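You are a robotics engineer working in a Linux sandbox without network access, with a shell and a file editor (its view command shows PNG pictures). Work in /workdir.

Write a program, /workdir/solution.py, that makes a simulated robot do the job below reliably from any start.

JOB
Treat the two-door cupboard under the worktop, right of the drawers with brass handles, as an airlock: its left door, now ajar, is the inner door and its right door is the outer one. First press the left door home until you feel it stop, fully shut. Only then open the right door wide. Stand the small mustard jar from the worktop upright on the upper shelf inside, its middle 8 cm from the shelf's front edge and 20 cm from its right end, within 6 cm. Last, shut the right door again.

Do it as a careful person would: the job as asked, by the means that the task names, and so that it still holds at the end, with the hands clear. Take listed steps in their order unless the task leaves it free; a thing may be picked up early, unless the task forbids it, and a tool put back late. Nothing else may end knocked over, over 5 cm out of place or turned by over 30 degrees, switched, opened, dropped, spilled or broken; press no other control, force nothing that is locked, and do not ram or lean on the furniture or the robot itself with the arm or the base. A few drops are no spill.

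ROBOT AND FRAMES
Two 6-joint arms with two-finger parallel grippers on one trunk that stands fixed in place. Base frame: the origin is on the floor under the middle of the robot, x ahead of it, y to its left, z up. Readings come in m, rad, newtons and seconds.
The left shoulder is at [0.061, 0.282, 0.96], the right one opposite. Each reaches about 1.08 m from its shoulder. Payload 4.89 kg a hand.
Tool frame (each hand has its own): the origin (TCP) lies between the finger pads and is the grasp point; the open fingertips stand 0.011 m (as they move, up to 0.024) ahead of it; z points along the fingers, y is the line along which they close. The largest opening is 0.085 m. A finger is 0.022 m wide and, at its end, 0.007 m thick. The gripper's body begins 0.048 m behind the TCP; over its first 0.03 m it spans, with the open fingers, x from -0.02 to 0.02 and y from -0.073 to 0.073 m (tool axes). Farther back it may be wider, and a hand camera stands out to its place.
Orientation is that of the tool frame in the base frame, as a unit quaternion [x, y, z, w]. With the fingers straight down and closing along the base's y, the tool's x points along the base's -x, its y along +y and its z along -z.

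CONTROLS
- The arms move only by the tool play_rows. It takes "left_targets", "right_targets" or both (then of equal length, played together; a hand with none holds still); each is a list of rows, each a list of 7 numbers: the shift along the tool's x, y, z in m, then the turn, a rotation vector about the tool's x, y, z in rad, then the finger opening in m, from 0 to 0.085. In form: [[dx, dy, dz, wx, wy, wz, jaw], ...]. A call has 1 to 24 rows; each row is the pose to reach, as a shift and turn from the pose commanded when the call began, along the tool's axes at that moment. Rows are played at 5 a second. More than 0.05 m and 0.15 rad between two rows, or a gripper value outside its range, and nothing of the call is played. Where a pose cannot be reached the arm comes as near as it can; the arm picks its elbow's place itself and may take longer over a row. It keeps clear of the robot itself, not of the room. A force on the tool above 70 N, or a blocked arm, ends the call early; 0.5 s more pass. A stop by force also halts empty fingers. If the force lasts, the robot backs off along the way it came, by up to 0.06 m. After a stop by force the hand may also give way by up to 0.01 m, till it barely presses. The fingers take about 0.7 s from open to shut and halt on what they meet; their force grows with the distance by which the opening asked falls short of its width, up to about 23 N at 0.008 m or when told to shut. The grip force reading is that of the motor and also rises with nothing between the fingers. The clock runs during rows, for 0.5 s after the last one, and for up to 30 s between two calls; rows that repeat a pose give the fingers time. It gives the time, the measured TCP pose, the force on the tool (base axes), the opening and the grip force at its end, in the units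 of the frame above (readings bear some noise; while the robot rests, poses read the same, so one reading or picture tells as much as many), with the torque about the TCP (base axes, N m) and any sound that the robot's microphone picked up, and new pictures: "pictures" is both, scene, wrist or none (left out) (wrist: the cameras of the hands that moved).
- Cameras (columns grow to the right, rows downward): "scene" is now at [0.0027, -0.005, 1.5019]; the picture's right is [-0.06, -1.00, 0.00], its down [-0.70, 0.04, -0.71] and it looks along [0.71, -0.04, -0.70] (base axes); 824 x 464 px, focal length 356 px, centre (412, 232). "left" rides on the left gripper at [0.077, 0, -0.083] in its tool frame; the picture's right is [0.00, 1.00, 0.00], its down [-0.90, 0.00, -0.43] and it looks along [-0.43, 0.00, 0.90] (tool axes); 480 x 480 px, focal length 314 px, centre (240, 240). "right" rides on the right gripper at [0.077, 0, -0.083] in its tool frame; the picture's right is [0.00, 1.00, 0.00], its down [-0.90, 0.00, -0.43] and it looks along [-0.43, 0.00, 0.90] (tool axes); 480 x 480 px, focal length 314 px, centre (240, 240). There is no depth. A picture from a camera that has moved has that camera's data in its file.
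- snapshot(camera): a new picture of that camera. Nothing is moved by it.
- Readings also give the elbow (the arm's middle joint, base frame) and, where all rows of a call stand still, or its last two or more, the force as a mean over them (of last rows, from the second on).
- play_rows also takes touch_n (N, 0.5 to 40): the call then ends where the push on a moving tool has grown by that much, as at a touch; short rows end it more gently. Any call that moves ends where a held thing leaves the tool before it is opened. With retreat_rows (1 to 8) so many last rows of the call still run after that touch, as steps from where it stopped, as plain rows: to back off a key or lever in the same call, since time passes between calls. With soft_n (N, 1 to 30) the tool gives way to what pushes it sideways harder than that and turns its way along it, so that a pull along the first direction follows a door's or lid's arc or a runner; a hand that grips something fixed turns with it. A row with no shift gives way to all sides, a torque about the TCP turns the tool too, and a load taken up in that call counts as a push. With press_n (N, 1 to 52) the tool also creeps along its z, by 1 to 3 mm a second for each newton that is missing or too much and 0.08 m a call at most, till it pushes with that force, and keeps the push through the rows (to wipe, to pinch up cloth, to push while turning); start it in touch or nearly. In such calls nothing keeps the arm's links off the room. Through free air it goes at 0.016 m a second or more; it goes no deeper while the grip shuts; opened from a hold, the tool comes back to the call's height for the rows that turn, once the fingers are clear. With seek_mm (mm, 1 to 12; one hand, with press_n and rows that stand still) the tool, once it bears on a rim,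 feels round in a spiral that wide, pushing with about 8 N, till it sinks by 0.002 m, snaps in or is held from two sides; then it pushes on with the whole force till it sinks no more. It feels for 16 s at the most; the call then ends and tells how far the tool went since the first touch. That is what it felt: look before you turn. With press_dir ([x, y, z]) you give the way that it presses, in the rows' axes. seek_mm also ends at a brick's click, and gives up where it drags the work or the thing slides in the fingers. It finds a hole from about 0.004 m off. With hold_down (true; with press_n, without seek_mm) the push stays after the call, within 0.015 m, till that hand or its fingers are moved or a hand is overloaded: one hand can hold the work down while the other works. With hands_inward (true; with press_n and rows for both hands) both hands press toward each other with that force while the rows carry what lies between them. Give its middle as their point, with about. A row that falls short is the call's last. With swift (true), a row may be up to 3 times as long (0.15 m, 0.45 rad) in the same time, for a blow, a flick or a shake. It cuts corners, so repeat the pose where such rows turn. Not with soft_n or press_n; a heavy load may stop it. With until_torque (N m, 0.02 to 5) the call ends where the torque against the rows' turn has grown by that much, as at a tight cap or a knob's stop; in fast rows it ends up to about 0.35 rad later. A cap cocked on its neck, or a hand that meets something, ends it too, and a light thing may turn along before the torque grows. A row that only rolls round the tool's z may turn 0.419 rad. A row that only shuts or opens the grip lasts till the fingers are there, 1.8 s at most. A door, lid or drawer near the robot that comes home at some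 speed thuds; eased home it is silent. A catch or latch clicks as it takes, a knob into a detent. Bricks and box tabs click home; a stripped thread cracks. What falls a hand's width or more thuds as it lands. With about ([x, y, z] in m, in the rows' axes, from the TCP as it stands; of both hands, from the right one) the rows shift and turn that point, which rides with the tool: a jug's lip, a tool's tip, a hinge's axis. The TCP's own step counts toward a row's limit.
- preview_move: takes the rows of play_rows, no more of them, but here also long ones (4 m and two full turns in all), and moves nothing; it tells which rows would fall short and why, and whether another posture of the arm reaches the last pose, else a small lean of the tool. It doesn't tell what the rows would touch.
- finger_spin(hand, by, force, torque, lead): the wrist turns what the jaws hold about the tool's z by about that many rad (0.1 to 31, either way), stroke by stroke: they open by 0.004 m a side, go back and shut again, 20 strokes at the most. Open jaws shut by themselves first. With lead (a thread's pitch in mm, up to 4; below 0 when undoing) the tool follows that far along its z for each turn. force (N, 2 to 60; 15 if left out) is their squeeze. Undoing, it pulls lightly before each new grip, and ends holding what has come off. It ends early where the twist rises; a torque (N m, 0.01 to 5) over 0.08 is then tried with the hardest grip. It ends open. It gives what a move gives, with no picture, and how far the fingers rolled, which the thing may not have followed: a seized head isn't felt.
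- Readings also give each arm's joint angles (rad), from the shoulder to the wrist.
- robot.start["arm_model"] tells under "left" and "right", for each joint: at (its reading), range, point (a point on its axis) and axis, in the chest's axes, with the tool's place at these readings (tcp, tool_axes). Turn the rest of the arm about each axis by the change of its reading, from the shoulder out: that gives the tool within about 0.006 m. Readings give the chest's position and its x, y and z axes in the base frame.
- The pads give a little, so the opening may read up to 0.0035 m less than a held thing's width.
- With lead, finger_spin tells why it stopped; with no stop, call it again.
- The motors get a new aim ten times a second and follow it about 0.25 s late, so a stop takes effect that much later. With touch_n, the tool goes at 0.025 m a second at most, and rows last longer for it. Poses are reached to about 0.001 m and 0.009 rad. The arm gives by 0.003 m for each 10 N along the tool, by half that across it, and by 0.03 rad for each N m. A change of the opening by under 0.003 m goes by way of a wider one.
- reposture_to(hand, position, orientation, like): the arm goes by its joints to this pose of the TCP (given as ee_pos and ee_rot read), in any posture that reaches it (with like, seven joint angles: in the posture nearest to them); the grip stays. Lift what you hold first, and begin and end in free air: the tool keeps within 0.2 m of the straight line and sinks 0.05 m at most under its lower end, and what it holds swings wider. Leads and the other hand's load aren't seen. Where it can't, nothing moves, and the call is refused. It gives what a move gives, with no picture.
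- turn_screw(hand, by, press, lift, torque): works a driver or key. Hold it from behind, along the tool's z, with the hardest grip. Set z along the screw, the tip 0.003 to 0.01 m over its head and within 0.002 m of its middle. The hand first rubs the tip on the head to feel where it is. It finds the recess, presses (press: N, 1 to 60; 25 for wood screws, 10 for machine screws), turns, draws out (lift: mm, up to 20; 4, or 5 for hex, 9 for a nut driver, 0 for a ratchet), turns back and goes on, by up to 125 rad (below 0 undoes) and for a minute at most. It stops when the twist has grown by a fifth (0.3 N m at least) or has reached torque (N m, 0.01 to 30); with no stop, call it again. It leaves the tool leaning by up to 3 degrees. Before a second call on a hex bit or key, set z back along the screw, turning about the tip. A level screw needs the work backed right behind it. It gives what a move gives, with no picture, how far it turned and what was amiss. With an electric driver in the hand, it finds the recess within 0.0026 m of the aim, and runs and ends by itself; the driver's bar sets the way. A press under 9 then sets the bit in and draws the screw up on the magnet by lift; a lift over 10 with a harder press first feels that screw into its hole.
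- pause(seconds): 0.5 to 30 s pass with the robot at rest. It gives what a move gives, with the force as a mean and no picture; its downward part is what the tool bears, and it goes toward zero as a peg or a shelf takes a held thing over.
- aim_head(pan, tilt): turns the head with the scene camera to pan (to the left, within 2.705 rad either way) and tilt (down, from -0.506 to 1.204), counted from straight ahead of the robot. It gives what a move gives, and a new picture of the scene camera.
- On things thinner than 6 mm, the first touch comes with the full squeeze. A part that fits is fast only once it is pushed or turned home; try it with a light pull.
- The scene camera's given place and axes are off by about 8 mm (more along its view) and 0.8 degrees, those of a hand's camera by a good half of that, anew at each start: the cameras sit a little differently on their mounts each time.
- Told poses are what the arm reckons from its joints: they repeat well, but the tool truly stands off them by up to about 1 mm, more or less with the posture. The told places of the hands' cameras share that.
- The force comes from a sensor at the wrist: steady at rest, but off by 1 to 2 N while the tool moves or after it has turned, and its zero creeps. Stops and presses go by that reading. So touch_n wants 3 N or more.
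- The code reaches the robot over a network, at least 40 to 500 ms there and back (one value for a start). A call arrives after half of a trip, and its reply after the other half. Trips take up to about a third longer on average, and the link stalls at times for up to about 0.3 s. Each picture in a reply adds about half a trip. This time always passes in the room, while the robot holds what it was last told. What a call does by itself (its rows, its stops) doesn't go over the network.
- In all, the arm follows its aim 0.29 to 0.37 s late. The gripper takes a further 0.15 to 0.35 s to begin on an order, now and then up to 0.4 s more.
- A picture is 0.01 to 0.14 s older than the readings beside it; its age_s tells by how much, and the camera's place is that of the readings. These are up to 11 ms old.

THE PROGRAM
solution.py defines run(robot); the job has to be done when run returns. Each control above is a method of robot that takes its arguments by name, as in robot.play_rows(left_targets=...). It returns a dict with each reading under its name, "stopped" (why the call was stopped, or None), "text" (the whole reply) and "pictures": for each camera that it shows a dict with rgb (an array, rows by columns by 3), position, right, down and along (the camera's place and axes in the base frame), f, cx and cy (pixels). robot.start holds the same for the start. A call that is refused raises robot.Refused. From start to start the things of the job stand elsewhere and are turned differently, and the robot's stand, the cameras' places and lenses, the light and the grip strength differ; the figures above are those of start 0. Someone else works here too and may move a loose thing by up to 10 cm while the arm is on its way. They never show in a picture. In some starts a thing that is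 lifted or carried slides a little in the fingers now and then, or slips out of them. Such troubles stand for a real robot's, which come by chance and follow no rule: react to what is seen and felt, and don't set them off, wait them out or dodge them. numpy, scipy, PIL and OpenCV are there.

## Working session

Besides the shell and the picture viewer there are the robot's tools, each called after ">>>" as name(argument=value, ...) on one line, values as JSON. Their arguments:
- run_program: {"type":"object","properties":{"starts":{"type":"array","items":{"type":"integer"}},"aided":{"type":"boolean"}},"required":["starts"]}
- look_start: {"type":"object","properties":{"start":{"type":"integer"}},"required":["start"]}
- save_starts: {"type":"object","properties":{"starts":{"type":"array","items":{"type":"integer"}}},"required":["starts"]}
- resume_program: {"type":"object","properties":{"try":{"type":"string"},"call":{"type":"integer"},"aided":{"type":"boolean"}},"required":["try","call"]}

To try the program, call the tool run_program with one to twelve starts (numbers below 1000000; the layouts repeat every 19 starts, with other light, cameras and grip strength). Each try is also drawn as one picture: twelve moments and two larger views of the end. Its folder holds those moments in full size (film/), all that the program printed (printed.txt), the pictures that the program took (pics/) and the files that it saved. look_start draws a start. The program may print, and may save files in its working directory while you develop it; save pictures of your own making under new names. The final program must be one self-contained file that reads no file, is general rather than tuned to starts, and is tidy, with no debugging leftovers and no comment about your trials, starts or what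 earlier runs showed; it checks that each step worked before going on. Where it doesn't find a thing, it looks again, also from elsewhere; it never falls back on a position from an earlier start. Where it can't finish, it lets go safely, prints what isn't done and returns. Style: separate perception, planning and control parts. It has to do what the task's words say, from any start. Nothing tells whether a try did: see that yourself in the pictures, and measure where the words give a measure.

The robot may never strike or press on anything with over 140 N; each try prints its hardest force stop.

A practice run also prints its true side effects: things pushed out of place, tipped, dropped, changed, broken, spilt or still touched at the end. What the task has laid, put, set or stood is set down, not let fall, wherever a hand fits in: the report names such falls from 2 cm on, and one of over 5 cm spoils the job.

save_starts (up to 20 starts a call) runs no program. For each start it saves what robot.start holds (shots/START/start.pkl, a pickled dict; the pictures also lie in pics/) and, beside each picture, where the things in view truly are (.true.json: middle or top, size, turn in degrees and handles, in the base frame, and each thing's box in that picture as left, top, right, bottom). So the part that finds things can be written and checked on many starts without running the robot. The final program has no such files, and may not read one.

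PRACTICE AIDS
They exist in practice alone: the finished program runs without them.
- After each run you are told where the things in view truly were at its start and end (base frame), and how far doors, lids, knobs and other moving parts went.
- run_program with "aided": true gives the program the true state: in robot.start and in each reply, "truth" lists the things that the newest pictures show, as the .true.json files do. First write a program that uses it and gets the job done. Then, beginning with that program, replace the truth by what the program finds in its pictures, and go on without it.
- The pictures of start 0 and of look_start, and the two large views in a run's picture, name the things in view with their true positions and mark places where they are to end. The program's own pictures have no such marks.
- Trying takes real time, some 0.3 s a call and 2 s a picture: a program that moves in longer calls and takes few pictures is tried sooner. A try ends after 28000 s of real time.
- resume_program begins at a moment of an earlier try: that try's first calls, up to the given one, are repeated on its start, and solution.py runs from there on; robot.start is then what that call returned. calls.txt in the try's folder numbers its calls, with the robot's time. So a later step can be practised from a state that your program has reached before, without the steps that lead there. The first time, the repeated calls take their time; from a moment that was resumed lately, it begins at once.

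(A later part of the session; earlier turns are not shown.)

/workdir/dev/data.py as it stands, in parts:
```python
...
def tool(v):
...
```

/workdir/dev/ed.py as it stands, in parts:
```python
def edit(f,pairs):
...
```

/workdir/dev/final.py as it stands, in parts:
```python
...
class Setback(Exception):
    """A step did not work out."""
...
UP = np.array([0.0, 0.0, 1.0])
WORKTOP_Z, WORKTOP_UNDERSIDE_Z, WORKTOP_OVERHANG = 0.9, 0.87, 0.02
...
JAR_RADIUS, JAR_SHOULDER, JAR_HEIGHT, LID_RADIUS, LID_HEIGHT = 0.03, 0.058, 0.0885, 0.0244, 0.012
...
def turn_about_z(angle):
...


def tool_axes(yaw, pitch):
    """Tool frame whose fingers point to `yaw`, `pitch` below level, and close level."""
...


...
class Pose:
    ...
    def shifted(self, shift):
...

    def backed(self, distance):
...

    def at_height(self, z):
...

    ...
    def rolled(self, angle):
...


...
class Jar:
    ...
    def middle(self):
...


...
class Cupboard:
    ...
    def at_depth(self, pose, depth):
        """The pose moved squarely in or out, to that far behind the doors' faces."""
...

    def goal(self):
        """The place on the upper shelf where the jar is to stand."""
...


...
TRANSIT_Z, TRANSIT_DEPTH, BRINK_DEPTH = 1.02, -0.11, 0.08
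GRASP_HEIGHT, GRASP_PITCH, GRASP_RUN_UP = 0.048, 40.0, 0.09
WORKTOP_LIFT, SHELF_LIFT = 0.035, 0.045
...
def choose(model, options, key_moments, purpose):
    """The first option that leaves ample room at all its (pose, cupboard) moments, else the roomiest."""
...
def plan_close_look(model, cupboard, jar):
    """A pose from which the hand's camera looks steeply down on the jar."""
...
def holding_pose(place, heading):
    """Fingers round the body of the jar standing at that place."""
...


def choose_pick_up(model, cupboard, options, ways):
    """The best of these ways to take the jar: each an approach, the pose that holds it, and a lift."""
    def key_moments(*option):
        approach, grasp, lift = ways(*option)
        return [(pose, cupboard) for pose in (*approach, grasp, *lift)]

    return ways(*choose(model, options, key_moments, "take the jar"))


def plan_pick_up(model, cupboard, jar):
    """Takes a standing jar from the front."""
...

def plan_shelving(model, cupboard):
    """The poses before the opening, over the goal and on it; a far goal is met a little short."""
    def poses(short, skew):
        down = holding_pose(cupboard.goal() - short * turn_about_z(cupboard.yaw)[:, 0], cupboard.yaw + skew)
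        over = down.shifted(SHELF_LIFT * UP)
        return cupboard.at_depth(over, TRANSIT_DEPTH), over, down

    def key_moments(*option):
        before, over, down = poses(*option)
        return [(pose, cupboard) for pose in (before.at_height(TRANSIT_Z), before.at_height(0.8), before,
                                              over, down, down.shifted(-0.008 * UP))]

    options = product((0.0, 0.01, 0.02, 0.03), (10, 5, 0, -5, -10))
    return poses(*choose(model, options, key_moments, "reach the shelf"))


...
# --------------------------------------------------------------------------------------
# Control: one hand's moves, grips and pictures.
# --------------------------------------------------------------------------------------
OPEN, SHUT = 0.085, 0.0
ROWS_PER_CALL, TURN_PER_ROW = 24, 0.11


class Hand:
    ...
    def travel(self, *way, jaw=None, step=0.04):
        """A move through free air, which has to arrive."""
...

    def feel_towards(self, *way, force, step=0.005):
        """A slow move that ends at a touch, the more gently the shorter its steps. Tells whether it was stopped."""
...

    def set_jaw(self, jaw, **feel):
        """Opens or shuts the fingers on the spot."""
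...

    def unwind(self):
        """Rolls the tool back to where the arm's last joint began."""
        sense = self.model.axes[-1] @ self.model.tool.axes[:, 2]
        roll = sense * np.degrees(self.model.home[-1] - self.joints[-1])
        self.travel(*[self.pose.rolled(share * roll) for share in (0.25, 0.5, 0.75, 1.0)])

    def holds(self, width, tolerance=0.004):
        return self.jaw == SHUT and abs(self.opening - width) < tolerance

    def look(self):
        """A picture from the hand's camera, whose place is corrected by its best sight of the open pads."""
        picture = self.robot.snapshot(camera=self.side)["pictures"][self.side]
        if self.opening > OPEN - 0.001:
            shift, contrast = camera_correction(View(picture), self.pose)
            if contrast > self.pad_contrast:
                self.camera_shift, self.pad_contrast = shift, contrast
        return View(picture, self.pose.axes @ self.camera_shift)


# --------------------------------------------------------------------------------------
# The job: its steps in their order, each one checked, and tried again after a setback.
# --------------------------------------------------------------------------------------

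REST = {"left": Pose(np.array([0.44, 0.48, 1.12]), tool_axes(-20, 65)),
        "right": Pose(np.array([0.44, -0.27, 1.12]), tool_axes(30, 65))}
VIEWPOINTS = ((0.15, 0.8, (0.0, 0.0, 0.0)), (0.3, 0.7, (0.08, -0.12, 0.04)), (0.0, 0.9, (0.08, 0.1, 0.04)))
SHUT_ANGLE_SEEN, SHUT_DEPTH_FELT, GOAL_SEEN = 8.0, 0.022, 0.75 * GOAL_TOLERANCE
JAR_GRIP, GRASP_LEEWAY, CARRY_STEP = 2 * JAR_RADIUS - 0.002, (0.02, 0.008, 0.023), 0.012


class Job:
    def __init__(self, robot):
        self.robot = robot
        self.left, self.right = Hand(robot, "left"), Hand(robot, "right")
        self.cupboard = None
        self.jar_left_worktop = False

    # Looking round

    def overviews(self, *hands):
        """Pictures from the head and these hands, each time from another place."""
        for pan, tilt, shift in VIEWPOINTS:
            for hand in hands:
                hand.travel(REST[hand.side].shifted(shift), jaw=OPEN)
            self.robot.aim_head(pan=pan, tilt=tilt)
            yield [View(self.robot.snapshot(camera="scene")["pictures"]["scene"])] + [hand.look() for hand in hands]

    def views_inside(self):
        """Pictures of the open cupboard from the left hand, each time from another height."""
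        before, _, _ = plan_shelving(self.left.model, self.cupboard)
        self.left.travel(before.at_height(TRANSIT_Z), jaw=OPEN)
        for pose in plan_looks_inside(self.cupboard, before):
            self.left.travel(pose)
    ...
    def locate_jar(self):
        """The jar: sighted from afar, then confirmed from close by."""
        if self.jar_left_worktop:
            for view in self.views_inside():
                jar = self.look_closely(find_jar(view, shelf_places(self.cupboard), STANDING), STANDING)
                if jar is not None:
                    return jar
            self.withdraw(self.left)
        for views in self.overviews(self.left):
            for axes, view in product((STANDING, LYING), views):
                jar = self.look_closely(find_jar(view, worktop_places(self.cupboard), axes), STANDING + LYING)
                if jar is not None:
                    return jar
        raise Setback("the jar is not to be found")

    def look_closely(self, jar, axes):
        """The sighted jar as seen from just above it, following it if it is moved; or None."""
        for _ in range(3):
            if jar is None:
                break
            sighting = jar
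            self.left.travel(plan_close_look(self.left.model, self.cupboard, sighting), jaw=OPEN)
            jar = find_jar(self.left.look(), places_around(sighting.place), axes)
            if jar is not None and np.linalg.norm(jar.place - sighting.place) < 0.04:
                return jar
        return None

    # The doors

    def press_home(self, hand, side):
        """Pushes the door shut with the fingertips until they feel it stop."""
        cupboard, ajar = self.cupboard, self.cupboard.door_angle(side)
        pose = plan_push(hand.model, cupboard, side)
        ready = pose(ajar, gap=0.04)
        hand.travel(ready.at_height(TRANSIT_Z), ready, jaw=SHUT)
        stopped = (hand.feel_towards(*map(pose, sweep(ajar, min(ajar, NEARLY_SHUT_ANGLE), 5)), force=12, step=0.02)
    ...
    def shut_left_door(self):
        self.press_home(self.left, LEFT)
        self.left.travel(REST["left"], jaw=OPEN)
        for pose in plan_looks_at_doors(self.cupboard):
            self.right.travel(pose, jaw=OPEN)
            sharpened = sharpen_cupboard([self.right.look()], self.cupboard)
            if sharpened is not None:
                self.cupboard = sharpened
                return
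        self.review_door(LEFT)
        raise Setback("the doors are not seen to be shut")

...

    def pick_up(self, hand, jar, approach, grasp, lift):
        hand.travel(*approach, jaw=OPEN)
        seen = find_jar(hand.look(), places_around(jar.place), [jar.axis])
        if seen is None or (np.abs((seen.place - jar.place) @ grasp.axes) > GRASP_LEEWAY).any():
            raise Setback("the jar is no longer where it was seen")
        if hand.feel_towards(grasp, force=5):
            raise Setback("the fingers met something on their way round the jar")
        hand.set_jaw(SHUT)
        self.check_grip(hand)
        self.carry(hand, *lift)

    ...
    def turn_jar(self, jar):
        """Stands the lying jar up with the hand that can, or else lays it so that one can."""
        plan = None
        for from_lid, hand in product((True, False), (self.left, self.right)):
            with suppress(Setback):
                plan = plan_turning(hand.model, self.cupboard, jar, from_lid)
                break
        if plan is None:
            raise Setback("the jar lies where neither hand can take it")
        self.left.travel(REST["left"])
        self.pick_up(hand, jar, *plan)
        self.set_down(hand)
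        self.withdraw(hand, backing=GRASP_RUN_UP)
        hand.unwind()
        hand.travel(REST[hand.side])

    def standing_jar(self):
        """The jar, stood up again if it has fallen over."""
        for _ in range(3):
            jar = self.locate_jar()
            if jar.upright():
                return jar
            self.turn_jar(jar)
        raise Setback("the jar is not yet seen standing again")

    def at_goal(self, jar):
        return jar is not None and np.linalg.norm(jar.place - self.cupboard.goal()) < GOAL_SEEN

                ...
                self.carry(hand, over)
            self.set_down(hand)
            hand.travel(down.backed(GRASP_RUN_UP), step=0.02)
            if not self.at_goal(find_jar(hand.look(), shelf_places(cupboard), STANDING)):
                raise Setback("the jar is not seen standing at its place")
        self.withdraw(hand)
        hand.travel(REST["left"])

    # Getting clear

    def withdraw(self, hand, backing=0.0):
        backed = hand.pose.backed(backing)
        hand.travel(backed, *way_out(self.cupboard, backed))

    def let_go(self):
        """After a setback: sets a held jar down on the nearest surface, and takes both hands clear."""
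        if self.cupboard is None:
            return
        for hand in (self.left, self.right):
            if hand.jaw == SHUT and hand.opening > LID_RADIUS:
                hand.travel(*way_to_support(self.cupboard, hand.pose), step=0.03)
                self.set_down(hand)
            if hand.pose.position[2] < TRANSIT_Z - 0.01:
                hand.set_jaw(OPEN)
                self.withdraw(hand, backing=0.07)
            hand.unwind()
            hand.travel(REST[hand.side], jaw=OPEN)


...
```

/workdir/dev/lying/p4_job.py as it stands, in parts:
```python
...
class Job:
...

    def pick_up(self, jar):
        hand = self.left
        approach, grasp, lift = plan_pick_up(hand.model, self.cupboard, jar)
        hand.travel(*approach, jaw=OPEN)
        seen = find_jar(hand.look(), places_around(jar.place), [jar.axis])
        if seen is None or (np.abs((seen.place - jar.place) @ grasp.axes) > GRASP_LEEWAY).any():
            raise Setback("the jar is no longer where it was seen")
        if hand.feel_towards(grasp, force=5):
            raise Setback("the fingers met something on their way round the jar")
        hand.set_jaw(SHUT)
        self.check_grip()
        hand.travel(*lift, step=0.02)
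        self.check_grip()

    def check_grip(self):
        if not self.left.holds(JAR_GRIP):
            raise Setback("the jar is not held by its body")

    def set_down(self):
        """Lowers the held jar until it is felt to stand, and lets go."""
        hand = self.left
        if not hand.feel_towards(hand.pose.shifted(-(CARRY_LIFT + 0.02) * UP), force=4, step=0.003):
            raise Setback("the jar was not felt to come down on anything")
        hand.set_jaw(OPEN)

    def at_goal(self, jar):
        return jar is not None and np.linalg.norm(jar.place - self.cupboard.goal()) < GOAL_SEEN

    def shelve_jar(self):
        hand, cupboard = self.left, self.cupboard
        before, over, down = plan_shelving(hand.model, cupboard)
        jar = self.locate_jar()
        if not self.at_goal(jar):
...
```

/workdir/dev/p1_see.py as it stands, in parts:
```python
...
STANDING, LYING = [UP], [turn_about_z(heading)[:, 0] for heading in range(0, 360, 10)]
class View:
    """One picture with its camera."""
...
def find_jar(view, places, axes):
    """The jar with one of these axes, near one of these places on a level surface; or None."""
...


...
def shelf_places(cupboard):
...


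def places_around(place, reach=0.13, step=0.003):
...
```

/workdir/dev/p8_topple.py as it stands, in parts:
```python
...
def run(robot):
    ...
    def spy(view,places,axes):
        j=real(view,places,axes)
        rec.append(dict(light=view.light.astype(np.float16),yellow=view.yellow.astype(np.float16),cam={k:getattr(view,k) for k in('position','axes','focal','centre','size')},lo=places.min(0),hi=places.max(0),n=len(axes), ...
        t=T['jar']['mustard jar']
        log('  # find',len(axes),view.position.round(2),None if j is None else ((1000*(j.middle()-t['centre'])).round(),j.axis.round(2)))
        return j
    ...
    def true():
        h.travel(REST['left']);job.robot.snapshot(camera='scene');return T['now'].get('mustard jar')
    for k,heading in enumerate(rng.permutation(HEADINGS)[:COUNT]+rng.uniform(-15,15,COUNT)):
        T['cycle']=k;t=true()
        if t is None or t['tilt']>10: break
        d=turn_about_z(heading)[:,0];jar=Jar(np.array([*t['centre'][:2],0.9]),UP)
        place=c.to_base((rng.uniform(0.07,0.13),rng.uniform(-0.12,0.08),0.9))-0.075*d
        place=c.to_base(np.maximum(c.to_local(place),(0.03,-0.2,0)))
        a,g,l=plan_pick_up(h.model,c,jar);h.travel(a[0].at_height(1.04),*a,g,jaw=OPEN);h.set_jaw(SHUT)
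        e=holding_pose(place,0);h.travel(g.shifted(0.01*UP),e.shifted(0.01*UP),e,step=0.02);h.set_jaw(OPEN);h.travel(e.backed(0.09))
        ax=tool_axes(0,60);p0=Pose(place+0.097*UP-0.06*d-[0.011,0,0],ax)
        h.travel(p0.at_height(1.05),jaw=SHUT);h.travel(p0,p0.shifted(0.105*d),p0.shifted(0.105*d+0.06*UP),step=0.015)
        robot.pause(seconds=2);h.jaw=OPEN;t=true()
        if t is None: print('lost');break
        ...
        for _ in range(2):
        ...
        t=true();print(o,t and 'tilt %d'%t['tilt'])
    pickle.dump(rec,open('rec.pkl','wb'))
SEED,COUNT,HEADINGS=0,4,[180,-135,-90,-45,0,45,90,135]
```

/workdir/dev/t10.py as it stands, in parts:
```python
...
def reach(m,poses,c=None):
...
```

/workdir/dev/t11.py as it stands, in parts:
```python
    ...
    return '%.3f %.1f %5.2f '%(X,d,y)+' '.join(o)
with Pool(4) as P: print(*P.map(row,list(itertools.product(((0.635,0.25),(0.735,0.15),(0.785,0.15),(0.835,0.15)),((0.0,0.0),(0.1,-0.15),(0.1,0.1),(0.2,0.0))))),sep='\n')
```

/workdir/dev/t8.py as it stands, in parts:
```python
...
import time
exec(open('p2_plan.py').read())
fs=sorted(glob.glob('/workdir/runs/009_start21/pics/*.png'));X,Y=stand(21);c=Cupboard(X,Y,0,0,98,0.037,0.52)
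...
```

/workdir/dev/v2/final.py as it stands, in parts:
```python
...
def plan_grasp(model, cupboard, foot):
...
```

```bash
cd /workdir/dev && python - <<'E'
from ed import edit
edit('p2_plan.py',[
(("def choose_pick_up","def plan_shelving"),'''def plan_grasp(model, cupboard, jar):
    """The pose that holds the standing jar from the front."""
    def key_moments(heading):
        grasp = holding_pose(jar.place, heading)
        return [(pose, cupboard) for pose in (grasp.backed(GRASP_RUN_UP), grasp, grasp.shifted(WORKTOP_LIFT * UP))]

    options = [(cupboard.yaw + skew,) for skew in (0, -10, 10, -20, -30)]
    return holding_pose(jar.place, *choose(model, options, key_moments, "grasp the jar"))


def plan_turning(model, cupboard, jar, from_lid):
    """For a lying jar: the way to it, the pose that holds it, the way that turns it, the pose clear of it.

    The fingers come from one end at 45 degrees, with the camera on top. From the lid's end, half a roll
    of the wrist stands the jar up. From the foot's end it is only laid round, to bring its lid within reach.
    """
    forward = -jar.axis if from_lid else jar.axis
    first_yaw = np.degrees(np.arctan2(forward[1], forward[0]))
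    shares = np.linspace(0.0, 1.0, 7)

    def ways(lean, last_yaw, roll):
        def axes(share):
            leaning = Rotation.from_rotvec((1 - share) * lean * jar.axis, degrees=True).as_matrix()
            rolling = turn_about_z((1 - share) * roll if from_lid else roll)
            return leaning @ tool_axes(first_yaw + share * (last_yaw - first_yaw), 45.0) @ rolling

        grasp = Pose(jar.middle(), axes(0.0)).backed(0.011)
        ready, lifted = grasp.backed(GRASP_RUN_UP), grasp.at_height(WORKTOP_Z + GRASP_HEIGHT + WORKTOP_LIFT)
        approach = [ready.at_height(TRANSIT_Z).rolled((share - 1) * roll) for share in shares] + [ready]
        shift = cupboard.at_depth(lifted, BRINK_DEPTH).position - lifted.position
        turning = [Pose(lifted.position + share * shift, axes(share)) for share in shares]
        return approach, grasp, turning, turning[-1].at_height(TRANSIT_Z + 0.02)

    def key_moments(*option):
        approach, grasp, turning, clear = ways(*option)
        return [(pose, cupboard) for pose in (*approach, grasp, *turning, clear)]

    last_yaws = (first_yaw / 2, 0.0) if from_lid else (-125, 125, -110, 110, -90, 90, -60, 60)
    return ways(*choose(model, product((0, 10, -10, 20, -20), last_yaws, (180, -180)), key_moments, "turn the jar"))


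'''),
])
edit('p3_ctrl.py',[
("ROWS_PER_CALL, TURN_PER_ROW = 24, 0.11\n","ROWS_PER_CALL, TURN_PER_ROW = 24, 0.11\nJAR_GRIP, CARRY_STEP = 2 * JAR_RADIUS - 0.002, 0.012\n"),
("one hand's moves, grips and pictures.","one hand's moves, grips and pictures, and its handling of the jar."),
(("    def unwind","    def holds"),'''    def unwind(self):
        """Rolls the tool back until the arm's last joint is within a quarter turn of where it began."""
        sense = self.model.axes[-1] @ self.model.tool.axes[:, 2]
        wound = sense * np.degrees(self.joints[-1] - self.model.home[-1])
        if abs(wound) > 90.0:
            self.travel(self.pose.rolled(np.copysign(90.0, wound) - wound))

'''),
('''        return View(picture, self.pose.axes @ self.camera_shift)
''','''        return View(picture, self.pose.axes @ self.camera_shift)


def approach_jar(hand, jar, *way):
    """Goes to just before the jar and looks once more. Gives its offset from where it was expected."""
    hand.travel(*way, jaw=OPEN)
    seen = find_jar(hand.look(), places_around(jar.place), [jar.axis])
    if seen is None or np.linalg.norm(seen.place - jar.place) > 0.03:
        raise Setback("the jar is no longer where it was seen")
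    return seen.place - jar.place


def check_grip(hand):
    if not hand.holds(JAR_GRIP):
        raise Setback("the jar is not held by its body")


def grip_jar(hand, grasp):
    if hand.feel_towards(grasp.backed(0.075), grasp, force=5):
        raise Setback("the fingers met something on their way round the jar")
    hand.set_jaw(SHUT)
    check_grip(hand)


def carry(hand, *way):
    """Moves the held jar gently, low over the surface."""
    hand.travel(*way, step=CARRY_STEP)
    check_grip(hand)


def set_down(hand):
    """Lowers the held jar until it is felt to rest, and lets go."""
    if not hand.feel_towards(hand.pose.shifted(-(SHELF_LIFT + 0.02) * UP), force=4, step=0.003):
        raise Setback("the jar was not felt to come down on anything")
    hand.set_jaw(OPEN)
'''),
])
edit('p4_job.py',[
("JAR_GRIP, GRASP_LEEWAY, CARRY_STEP = 2 * JAR_RADIUS - 0.002, (0.02, 0.008, 0.023), 0.012\n",""),
(("    def look_closely","    # The doors"),'''    def look_closely(self, jar, axes):
        """The sighted jar as seen from just above it, following it if it is moved; or None."""
        for _ in range(3):
            if jar is None:
                break
            sighting = jar
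            try:
                pose = plan_close_look(self.left.model, self.cupboard, sighting)
            except Setback:
                break
            self.left.travel(pose, jaw=OPEN)
            jar = find_jar(self.left.look(), places_around(sighting.place), axes)
            if jar is not None and np.linalg.norm(jar.place - sighting.place) < 0.04:
                return jar
        return None

'''),
("the jar is not to be found","the jar is not to be found within reach"),
(("    def pick_up","    def standing_jar"),'''    def choose_turning(self, jar):
        """The hand that can stand the lying jar up, or else one that can lay it round; and its plan."""
        for from_lid, hand in product((True, False), (self.left, self.right)):
            with suppress(Setback):
                return hand, plan_turning(hand.model, self.cupboard, jar, from_lid)
        raise Setback("the jar lies where neither hand can take it")

    def turn_jar(self, jar):
        hand, (approach, grasp, turning, clear) = self.choose_turning(jar)
        self.rest(self.left, self.right)
        grip_jar(hand, grasp.shifted(approach_jar(hand, jar, *approach)))
        carry(hand, *turning)
        set_down(hand)
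        hand.travel(clear)
        self.rest(hand)

'''),
(("    def at_goal","    # Getting clear"),'''    def pick_up(self, jar):
        hand = self.left
        grasp = plan_grasp(hand.model, self.cupboard, jar)
        if abs(approach_jar(hand, jar, grasp.backed(GRASP_RUN_UP)) @ grasp.axes[:, 1]) > 0.008:
            raise Setback("the jar is not in line with the fingers")
        grip_jar(hand, grasp)
        carry(hand, grasp.shifted(WORKTOP_LIFT * UP))

    def at_goal(self, jar):
        return jar is not None and np.linalg.norm(jar.place - self.cupboard.goal()) < GOAL_SEEN

    def shelve_jar(self):
        hand, cupboard = self.left, self.cupboard
        before, over, down = plan_shelving(hand.model, cupboard)
        jar = self.standing_jar()
        if not self.at_goal(jar):
            self.pick_up(jar)
            if hand.pose.position[2] > WORKTOP_Z:
                outside = before.at_height(hand.pose.position[2])
                carry(hand, cupboard.at_depth(outside, BRINK_DEPTH))
                self.jar_left_worktop = True
                hand.travel(outside, before, over)
            else:
                carry(hand, over)
            set_down(hand)
            hand.travel(down.backed(GRASP_RUN_UP), step=0.02)
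            if not self.at_goal(find_jar(hand.look(), shelf_places(cupboard), STANDING)):
                raise Setback("the jar is not seen standing at its place")
        self.withdraw(hand)
        self.rest(hand)

'''),
('''    def let_go(self):''','''    @staticmethod
    def rest(*hands):
        for hand in hands:
            hand.unwind()
            hand.travel(REST[hand.side], jaw=OPEN)

    def let_go(self):'''),
("self.set_down(hand)","set_down(hand)"),
('''            hand.unwind()
            hand.travel(REST[hand.side], jaw=OPEN)


def run''','''            self.rest(hand)


def run'''),
('''        self.left.travel(REST["left"], jaw=OPEN)
''','''        self.rest(self.left)
'''),
])
E
cat > build.sh <<'E'
cd /workdir/dev && cat p0_head.py p1_see.py p2_plan.py p3_ctrl.py p4_job.py > final.py && python lint.py final.py && awk 'length>120{print FNR": "length}' final.py && wc -l final.py
E
sh build.sh; python - <<'E'
from ed import edit
edit('t11.py',[("Pool(4)","Pool(2)"),("((0.635,0.25),(0.735,0.15),(0.785,0.15),(0.835,0.15))","((0.685,0.2),(0.785,0.15),(0.835,0.15))")])
edit('p8_topple.py',[("a,g,l=plan_pick_up(h.model,c,jar);h.travel(a[0].at_height(1.04),*a,g,jaw=OPEN)","g=plan_grasp(h.model,c,jar);a=[g.backed(0.09)];h.travel(a[0].at_height(1.04),*a,g,jaw=OPEN)"),
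("        rec.append(dict(light","        0 and rec.append(dict(light"),("    pickle.dump(rec,open('rec.pkl','wb'))\n",""),("SEED,COUNT,HEADINGS=0,4","SEED,COUNT,HEADINGS=0,5")])
E
OMP_NUM_THREADS=1 python t11.py; cat final.py p8_topple.py > ../solution.py
```

```text
unused ['_', '__init__', 'run']
undefined []
1069 final.py
0.685 0.0  0.00 L   L   L   L   L   lL  lL  L   L   L   L   L  
0.685 0.1 -0.15 L   L   L   R   R   lL  lL  lL  L   L   L   L  
0.685 0.1  0.10 L   L   L   L   L   lL  lL  lL  L   L   L   L  
0.685 0.2  0.00 L   L   L   L   lL  lL  lL  lL  lL  L   L   L  
0.785 0.0  0.00 L   L   L   L   R   lR  lL  lL  L   L   L   L  
0.785 0.1 -0.15 L   L   L   R   lR  lR  !   rL  rL  L   L   L  
0.785 0.1  0.10 L   L   L   L   lL  lL  lL  lL  lL  L   L   L  
0.785 0.2  0.00 L   L   L   lL  lL  lR  lL  lL  lL  L   L   L  
0.835 0.0  0.00 L   L   L   L   R   lR  lll lll L   L   L   L  
0.835 0.1 -0.15 L   L   R   R   lll lll !   rrr rrr L   L   L  
0.835 0.1  0.10 L   L   L   lL  lL  lL  lll lll lll L   L   L  
0.835 0.2  0.00 L   L   !   !   lR  lR  lll lll !   !   L   L  
```

>>> run_program(starts=[2,7,3,18], aided=true)

```text
start 2: the program ran to its end; ended at 475 s after 202 calls; force stops 0; side effects: none; picture: runs/017_start2/film.png
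truly, at the start (base frame, m): left crockery cupboard door middle [0.675, 0.358, 0.511], turned to 20.0 degrees (shut 0.0, open 108.0); right crockery cupboard door middle [0.744, -0.049, 0.511], turned to 0.0 degrees (shut 0.0, open 108.0); mustard jar middle [0.847, 0.17, 0.943], turned 80.0 degrees; wire hook hanger middle [0.848, -0.35, 0.945], turned -90.0 degrees; lid middle [0.847, 0.17, 0.983], turned 80.0 degrees
truly, at the end (base frame, m): left crockery cupboard door middle [0.675, 0.358, 0.511], turned to 20.0 degrees (shut 0.0, open 108.0); right crockery cupboard door middle [0.744, -0.049, 0.511], turned to 0.0 degrees (shut 0.0, open 108.0); mustard jar middle [0.829, 0.037, 0.943], turned -24.0 degrees
truly, parts that move: left crockery cupboard door turns from 0 (shut) to 108 (open) degrees: 20 at the start, 20 to 20 on the way, 20 at the end; right crockery cupboard door turns from 0 (shut) to 108 (open) degrees: 0 at the start, 0 to 0 on the way, 0 at the end; kitchen scale tare button slides from 0 (shut) to 2 (open) mm: -0 at the start, -0 to -0 on the way, -0 at the end
0 push -101: at [0.11 0.05] tilt 90 -> tilt 0
1 push -55: at [0.11 0.04] tilt 90 -> tilt 0
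2 push 168: at [0.08 0.02] tilt 90 -> tilt 0
3 push 101: at [ 0.13 -0.01] tilt 90 -> tilt 0
4 push -147: at [ 0.1  -0.12] tilt 0 -> tilt 0

start 7: the program crashed; ended at 25 s after 14 calls; force stops 0; side effects: none; picture: runs/017_start7/film.png
truly, at the start (base frame, m): left crockery cupboard door middle [0.725, 0.358, 0.511], turned to 20.0 degrees (shut 0.0, open 108.0); right crockery cupboard door middle [0.794, -0.049, 0.511], turned to 0.0 degrees (shut 0.0, open 108.0); mustard jar middle [0.989, 0.262, 0.943], turned -22.0 degrees; top crockery cupboard shelf top [1.082, 0.15, 0.52], turned -90.0 degrees
truly, at the end (base frame, m): left crockery cupboard door middle [0.725, 0.358, 0.511], turned to 20.0 degrees (shut 0.0, open 108.0); right crockery cupboard door middle [0.794, -0.049, 0.511], turned to 0.0 degrees (shut 0.0, open 108.0); mustard jar middle [0.965, 0.06, 0.943], turned -21.0 degrees; lid middle [0.965, 0.06, 0.983], turned -21.0 degrees; grey bowl middle [1.175, 0.049, 0.946], turned -90.0 degrees; steel measuring cup middle [1.11, 0.326, 0.932], turned -90.0 degrees; teaspoon middle [1.3, 0.184, 0.907], turned -5.0 degrees; salt dish middle [1.28, 0.279, 0.923], turned -90.0 degrees; big measuring spoon middle [1.065, 0.502, 0.909], turned -90.0 degrees; wire hook hanger middle [0.898, -0.349, 0.945], turned -90.0 degrees
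truly, parts that move: left crockery cupboard door turns from 0 (shut) to 108 (open) degrees: 20 at the start, 20 to 20 on the way, 20 at the end; right crockery cupboard door turns from 0 (shut) to 108 (open) degrees: 0 at the start, 0 to 0 on the way, 0 at the end
Traceback (most recent call last):
  File "solution.py", line 1110, in run
    h.travel(p0.at_height(1.05),jaw=SHUT);h.travel(p0,p0.shifted(0.105*d),p0.shifted(0.105*d+0.06*UP),step=0.015)
    ~~~~~~~~^^^^^^^^^^^^^^^^^^^^^^^^^^^^^
  File "solution.py", line 729, in travel
    raise Setback(f"the {self.side} hand did not arrive ({self.stopped or 'out of reach'})")
<run_path>.Setback: the left hand did not arrive (out of reach)

start 3: the program crashed; ended at 269 s after 112 calls; force stops 0; side effects: none; picture: runs/017_start3/film.png
truly, at the start (base frame, m): left crockery cupboard door middle [0.725, 0.358, 0.511], turned to 20.0 degrees (shut 0.0, open 108.0); right crockery cupboard door middle [0.794, -0.049, 0.511], turned to 0.0 degrees (shut 0.0, open 108.0); mustard jar middle [0.894, 0.121, 0.943], turned -126.0 degrees; lid middle [0.894, 0.121, 0.983], turned -126.0 degrees
truly, at the end (base frame, m): left crockery cupboard door middle [0.725, 0.358, 0.511], turned to 20.0 degrees (shut 0.0, open 108.0); right crockery cupboard door middle [0.794, -0.049, 0.511], turned to 0.0 degrees (shut 0.0, open 108.0); mustard jar middle [0.939, 0.035, 0.943], turned -8.0 degrees; lid middle [0.939, 0.035, 0.983], turned -7.0 degrees; grey bowl middle [1.133, 0.08, 0.946], turned -90.0 degrees; steel measuring cup middle [1.11, 0.326, 0.932], turned -90.0 degrees; teaspoon middle [1.258, 0.215, 0.907], turned -5.0 degrees; salt dish middle [1.238, 0.31, 0.923], turned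 -90.0 degrees; wire hook hanger middle [0.898, -0.349, 0.945], turned -90.0 degrees; cress leaf middle [0.96, -0.409, 0.953], turned -4.0 degrees
truly, parts that move: left crockery cupboard door turns from 0 (shut) to 108 (open) degrees: 20 at the start, 20 to 20 on the way, 20 at the end; right crockery cupboard door turns from 0 (shut) to 108 (open) degrees: 0 at the start, 0 to 0 on the way, 0 at the end
0 push -41: at [0.11 0.1 ] tilt 90 -> tilt 0
1 push -97: at [ 0.09 -0.01] tilt 90 -> tilt 0
Traceback (most recent call last):
  File "solution.py", line 1110, in run
    h.travel(p0.at_height(1.05),jaw=SHUT);h.travel(p0,p0.shifted(0.105*d),p0.shifted(0.105*d+0.06*UP),step=0.015)
                                          ~~~~~~~~^^^^^^^^^^^^^^^^^^^^^^^^^^^^^^^^^^^^^^^^^^^^^^^^^^^^^^^^^^^^^^^
  File "solution.py", line 729, in travel
    raise Setback(f"the {self.side} hand did not arrive ({self.stopped or 'out of reach'})")
<run_path>.Setback: the left hand did not arrive (out of reach)

start 18: the program ran to its end; ended at 325 s after 123 calls; force stops 0; side effects: mustard jar tipped; picture: runs/017_start18/film.png
truly, at the start (base frame, m): left crockery cupboard door middle [0.725, 0.308, 0.511], turned to 20.0 degrees (shut 0.0, open 108.0); right crockery cupboard door middle [0.794, -0.099, 0.511], turned to 0.0 degrees (shut 0.0, open 108.0); mustard jar middle [0.893, 0.099, 0.943], turned 41.0 degrees; top crockery cupboard shelf top [1.082, 0.1, 0.52], turned -90.0 degrees; lid middle [0.893, 0.099, 0.983], turned 41.0 degrees
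truly, at the end (base frame, m): left crockery cupboard door middle [0.725, 0.308, 0.511], turned to 20.0 degrees (shut 0.0, open 108.0); right crockery cupboard door middle [0.794, -0.099, 0.511], turned to 0.0 degrees (shut 0.0, open 108.0); mustard jar middle [1.029, 0.043, 0.93], turned -21.0 degrees
truly, parts that move: left crockery cupboard door turns from 0 (shut) to 108 (open) degrees: 20 at the start, 20 to 20 on the way, 20 at the end; right crockery cupboard door turns from 0 (shut) to 108 (open) degrees: 0 at the start, 0 to 0 on the way, 0 at the end; top drawer slides from 0 (shut) to 475 (open) mm: 0 at the start, 0 to 0 on the way, 0 at the end
0 push -143: at [ 0.17 -0.14] tilt 90 -> tilt 0
1 push -49: at [0.09 0.01] tilt 90 -> [the left hand did not arrive (stopped in row 10 (l] [the left hand did not arrive (stopped in row 9 (le] tilt 90
```

```bash
cd /workdir/dev && cp v2/final.py ../solution.py; sed -n '/^CYCLE 1/,$p' ../runs/017_start18/log.txt | sed -E 's/array//g; s/ +/ /g' | cut -c1-190 | head -48
```

```text
CYCLE 1 -49.334441674454744 {'mustard jar': {'name': 'mustard jar', 'centre': [0.871, 0.115, 0.93], 'size': [0.06, 0.06, 0.086], 'yaw': 40.0, 'tilt': 90, 'foot_top_z': [0.888, 0.972]}}
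 l 151.5 [0.4406, 0.4806, 1.1211] [0.8, 1.0, 0.1] 0.0853 -1.101 
 # find 1 [0. 0.01 1.5 ] None
 # find 1 [0.34 0.51 1.16] None
 # find 36 [0. 0.01 1.5 ] (([-3., 14., 0.]), ([ 0.64, -0.77, 0. ]))
 l 162.5 [0.7689, 0.131, 1.0718] [0.9, 0.3, 0.6] 0.0853 0.229 
 # find 37 [0.66 0.13 1.12] (([-4., -0., 0.]), ([ 0.64, -0.77, 0. ]))
 l 169.7 [0.44, 0.4791, 1.1213] [1.7, 1.3, 0.5] 0.0853 -1.093 
 r 170.8 [0.4401, -0.2706, 1.1201] [2.5, -0.4, 0.4] 0.0853 -0.593 
 l 177.4 [0.8198, 0.1691, 1.0184] [2.1, -0.5, 1.0] 0.0853 0.429 
 l 182.3 [0.8212, 0.169, 1.0016] [2.3, -4.2, -1.0] 0.0853 2.419 
 # find 1 [0.82 0.17 1.12] (([3., 0., 0.]), ([ 0.64, -0.77, 0. ]))
 l 188.1 [0.8686, 0.1216, 0.937] [-0.3, -0.7, 0.0] 0.0853 2.487 
 l 190.5 [0.8685, 0.1217, 0.9372] [-0.2, 0.0, -0.2] 0.0587 2.487 
 l 193.2 [0.8601, 0.1199, 0.985] [0.0, -0.1, -0.4] 0.0 2.075 stopped in row 10 (left hand): the held thing left the tool; the comma
SETBACK the left hand did not arrive (stopped in row 10 (left hand): the held thing left the tool; the commanded pose is now the measured one)
 l 195.3 [0.8598, 0.1199, 0.9848] [0.1, -0.2, -0.5] 0.085 2.077 
 l 197.0 [0.842, 0.166, 1.0339] [-0.3, 0.2, -0.3] 0.085 1.997 
 l 198.4 [0.842, 0.1658, 1.0342] [0.7, 0.5, 0.2] 0.085 1.784 
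 l 203.7 [0.4398, 0.479, 1.1184] [-0.8, 5.8, 1.6] 0.085 -1.096 
 r 204.8 [0.4397, -0.2695, 1.1197] [2.4, -0.5, 0.4] 0.0853 -0.611 
 l 205.9 [0.4398, 0.4808, 1.1194] [-1.4, 5.5, 1.2] 0.085 -1.098 
 # find 1 [0. 0.01 1.5 ] None
 # find 1 [0.34 0.51 1.16] (([ 9., 557., 15.]), ([0., 0., 1.]))
 l 212.8 [0.7732, 0.6686, 1.0701] [-1.7, 4.2, 0.9] 0.085 -0.55 
 # find 37 [0.67 0.67 1.12] None
 # find 36 [0. 0.01 1.5 ] (([ 2., 15., 1.]), ([ 0.5 , -0.87, 0. ]))
 l 223.2 [0.7651, 0.1282, 1.0697] [-1.6, 4.8, 1.3] 0.085 0.23 
 # find 37 [0.66 0.12 1.12] (([-8., 0., 1.]), ([ 0.64, -0.77, 0. ]))
 l 230.4 [0.4395, 0.4791, 1.1202] [-1.7, 5.8, 1.8] 0.085 -1.096 
 r 231.5 [0.4402, -0.2705, 1.1198] [2.1, -0.7, 0.7] 0.0853 -0.604 
 l 238.1 [0.8099, 0.1682, 1.0194] [-0.2, 4.1, 0.9] 0.085 0.428 
 l 243.0 [0.8097, 0.1682, 1.0012] [-0.1, -0.4, 0.1] 0.085 2.426 
 # find 1 [0.81 0.17 1.12] (([2., 1., 1.]), ([ 0.64, -0.77, 0. ]))
 l 248.9 [0.8603, 0.1196, 0.9371] [0.1, -0.3, -0.4] 0.085 2.496 
 l 251.4 [0.8602, 0.1195, 0.9375] [0.3, -0.4, -0.4] 0.058 2.492 
 l 255.5 [0.8574, 0.1191, 0.983] [0.3, 1.6, -2.8] 0.058 1.1 
 l 259.6 [0.8575, 0.119, 0.9414] [0.0, -0.1, -1.5] 0.058 1.103 stopped in row 16 (left hand): the force on the tool changed by as muc
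 l 261.4 [0.8575, 0.1189, 0.9414] [-0.2, 0.0, 0.2] 0.0853 1.103 
 l 262.9 [0.8572, 0.1203, 1.04] [0.1, -0.6, 0.3] 0.0853 1.103 
 l 267.4 [0.4418, 0.4815, 1.1206] [-1.2, 3.7, 1.5] 0.0853 -1.103 
 l 268.5 [0.4397, 0.4801, 1.1204] [-0.9, 3.9, 1.4] 0.0853 -1.094 
 # find 1 [0. 0.01 1.5 ] None
 # find 1 [0.34 0.51 1.16] (([ 26., 561., 14.]), ([0., 0., 1.]))
 l 274.4 [0.7813, 0.6729, 1.0689] [-1.3, 2.5, 1.5] 0.0853 -0.546 
 # find 37 [0.68 0.67 1.12] None
 # find 36 [0. 0.01 1.5 ] (([-20., 16., 0.]), ([-0., -1., 0.]))
 l 284.7 [0.7354, 0.1279, 1.0716] [-1.5, 3.4, 1.5] 0.0853 0.243 
```

```bash
cd /workdir; ls; ls dev; ls runs | tail -30; md5sum solution.py dev/final.py dev/v2/final.py; wc -l dev/final.py dev/v2/final.py
```

```text
__pycache__
dev
m0.png
m10.png
pics
runs
shots
solution.py
start0
tab.py
v.png
build.sh
coll.py
corr.pkl
data.py
e1.py
e2.py
ed.py
ev.py
final.py
kin.py
lib.py
lint.py
ly.py
lying
m.png
m.py
mkset.py
p0_head.py
p1_aid.py
p1_see.py
p1_see_old.py
p2_plan.py
p3_ctrl.py
p4_aid.py
p4_job.py
p5_dev.py
p6_fault.py
p7_blind.py
p8_topple.py
p9_data.py
rep.py
rep2.py
s1.py
s2.py
s3.py
s4.py
set.pkl
sheet.png
t1.py
t10.py
t11.py
t12.py
t13.py
t2.py
t3.py
t4.py
t5.py
t6.py
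t7.py
t8.py
t9.py
v1
v2
012_start3009
012_start3010
012_start3011
012_start3012
013_start15
013_start18
013_start8
014_start3013
014_start3014
014_start3015
014_start3016
014_start3017
014_start3018
014_start3019
014_start314159
014_start4000
014_start51234
014_start77777
014_start999001
015_start15
015_start2
015_start7
016_start21
016_start25
016_start34
016_start9
017_start18
017_start2
017_start3
017_start7
9d8a83a975f304caeaff7b34876ae6e3  solution.py
823bde3d1628b09130f6fe82294182b7  dev/final.py
9d8a83a975f304caeaff7b34876ae6e3  dev/v2/final.py
 1069 dev/final.py
  928 dev/v2/final.py
 1997 total
```

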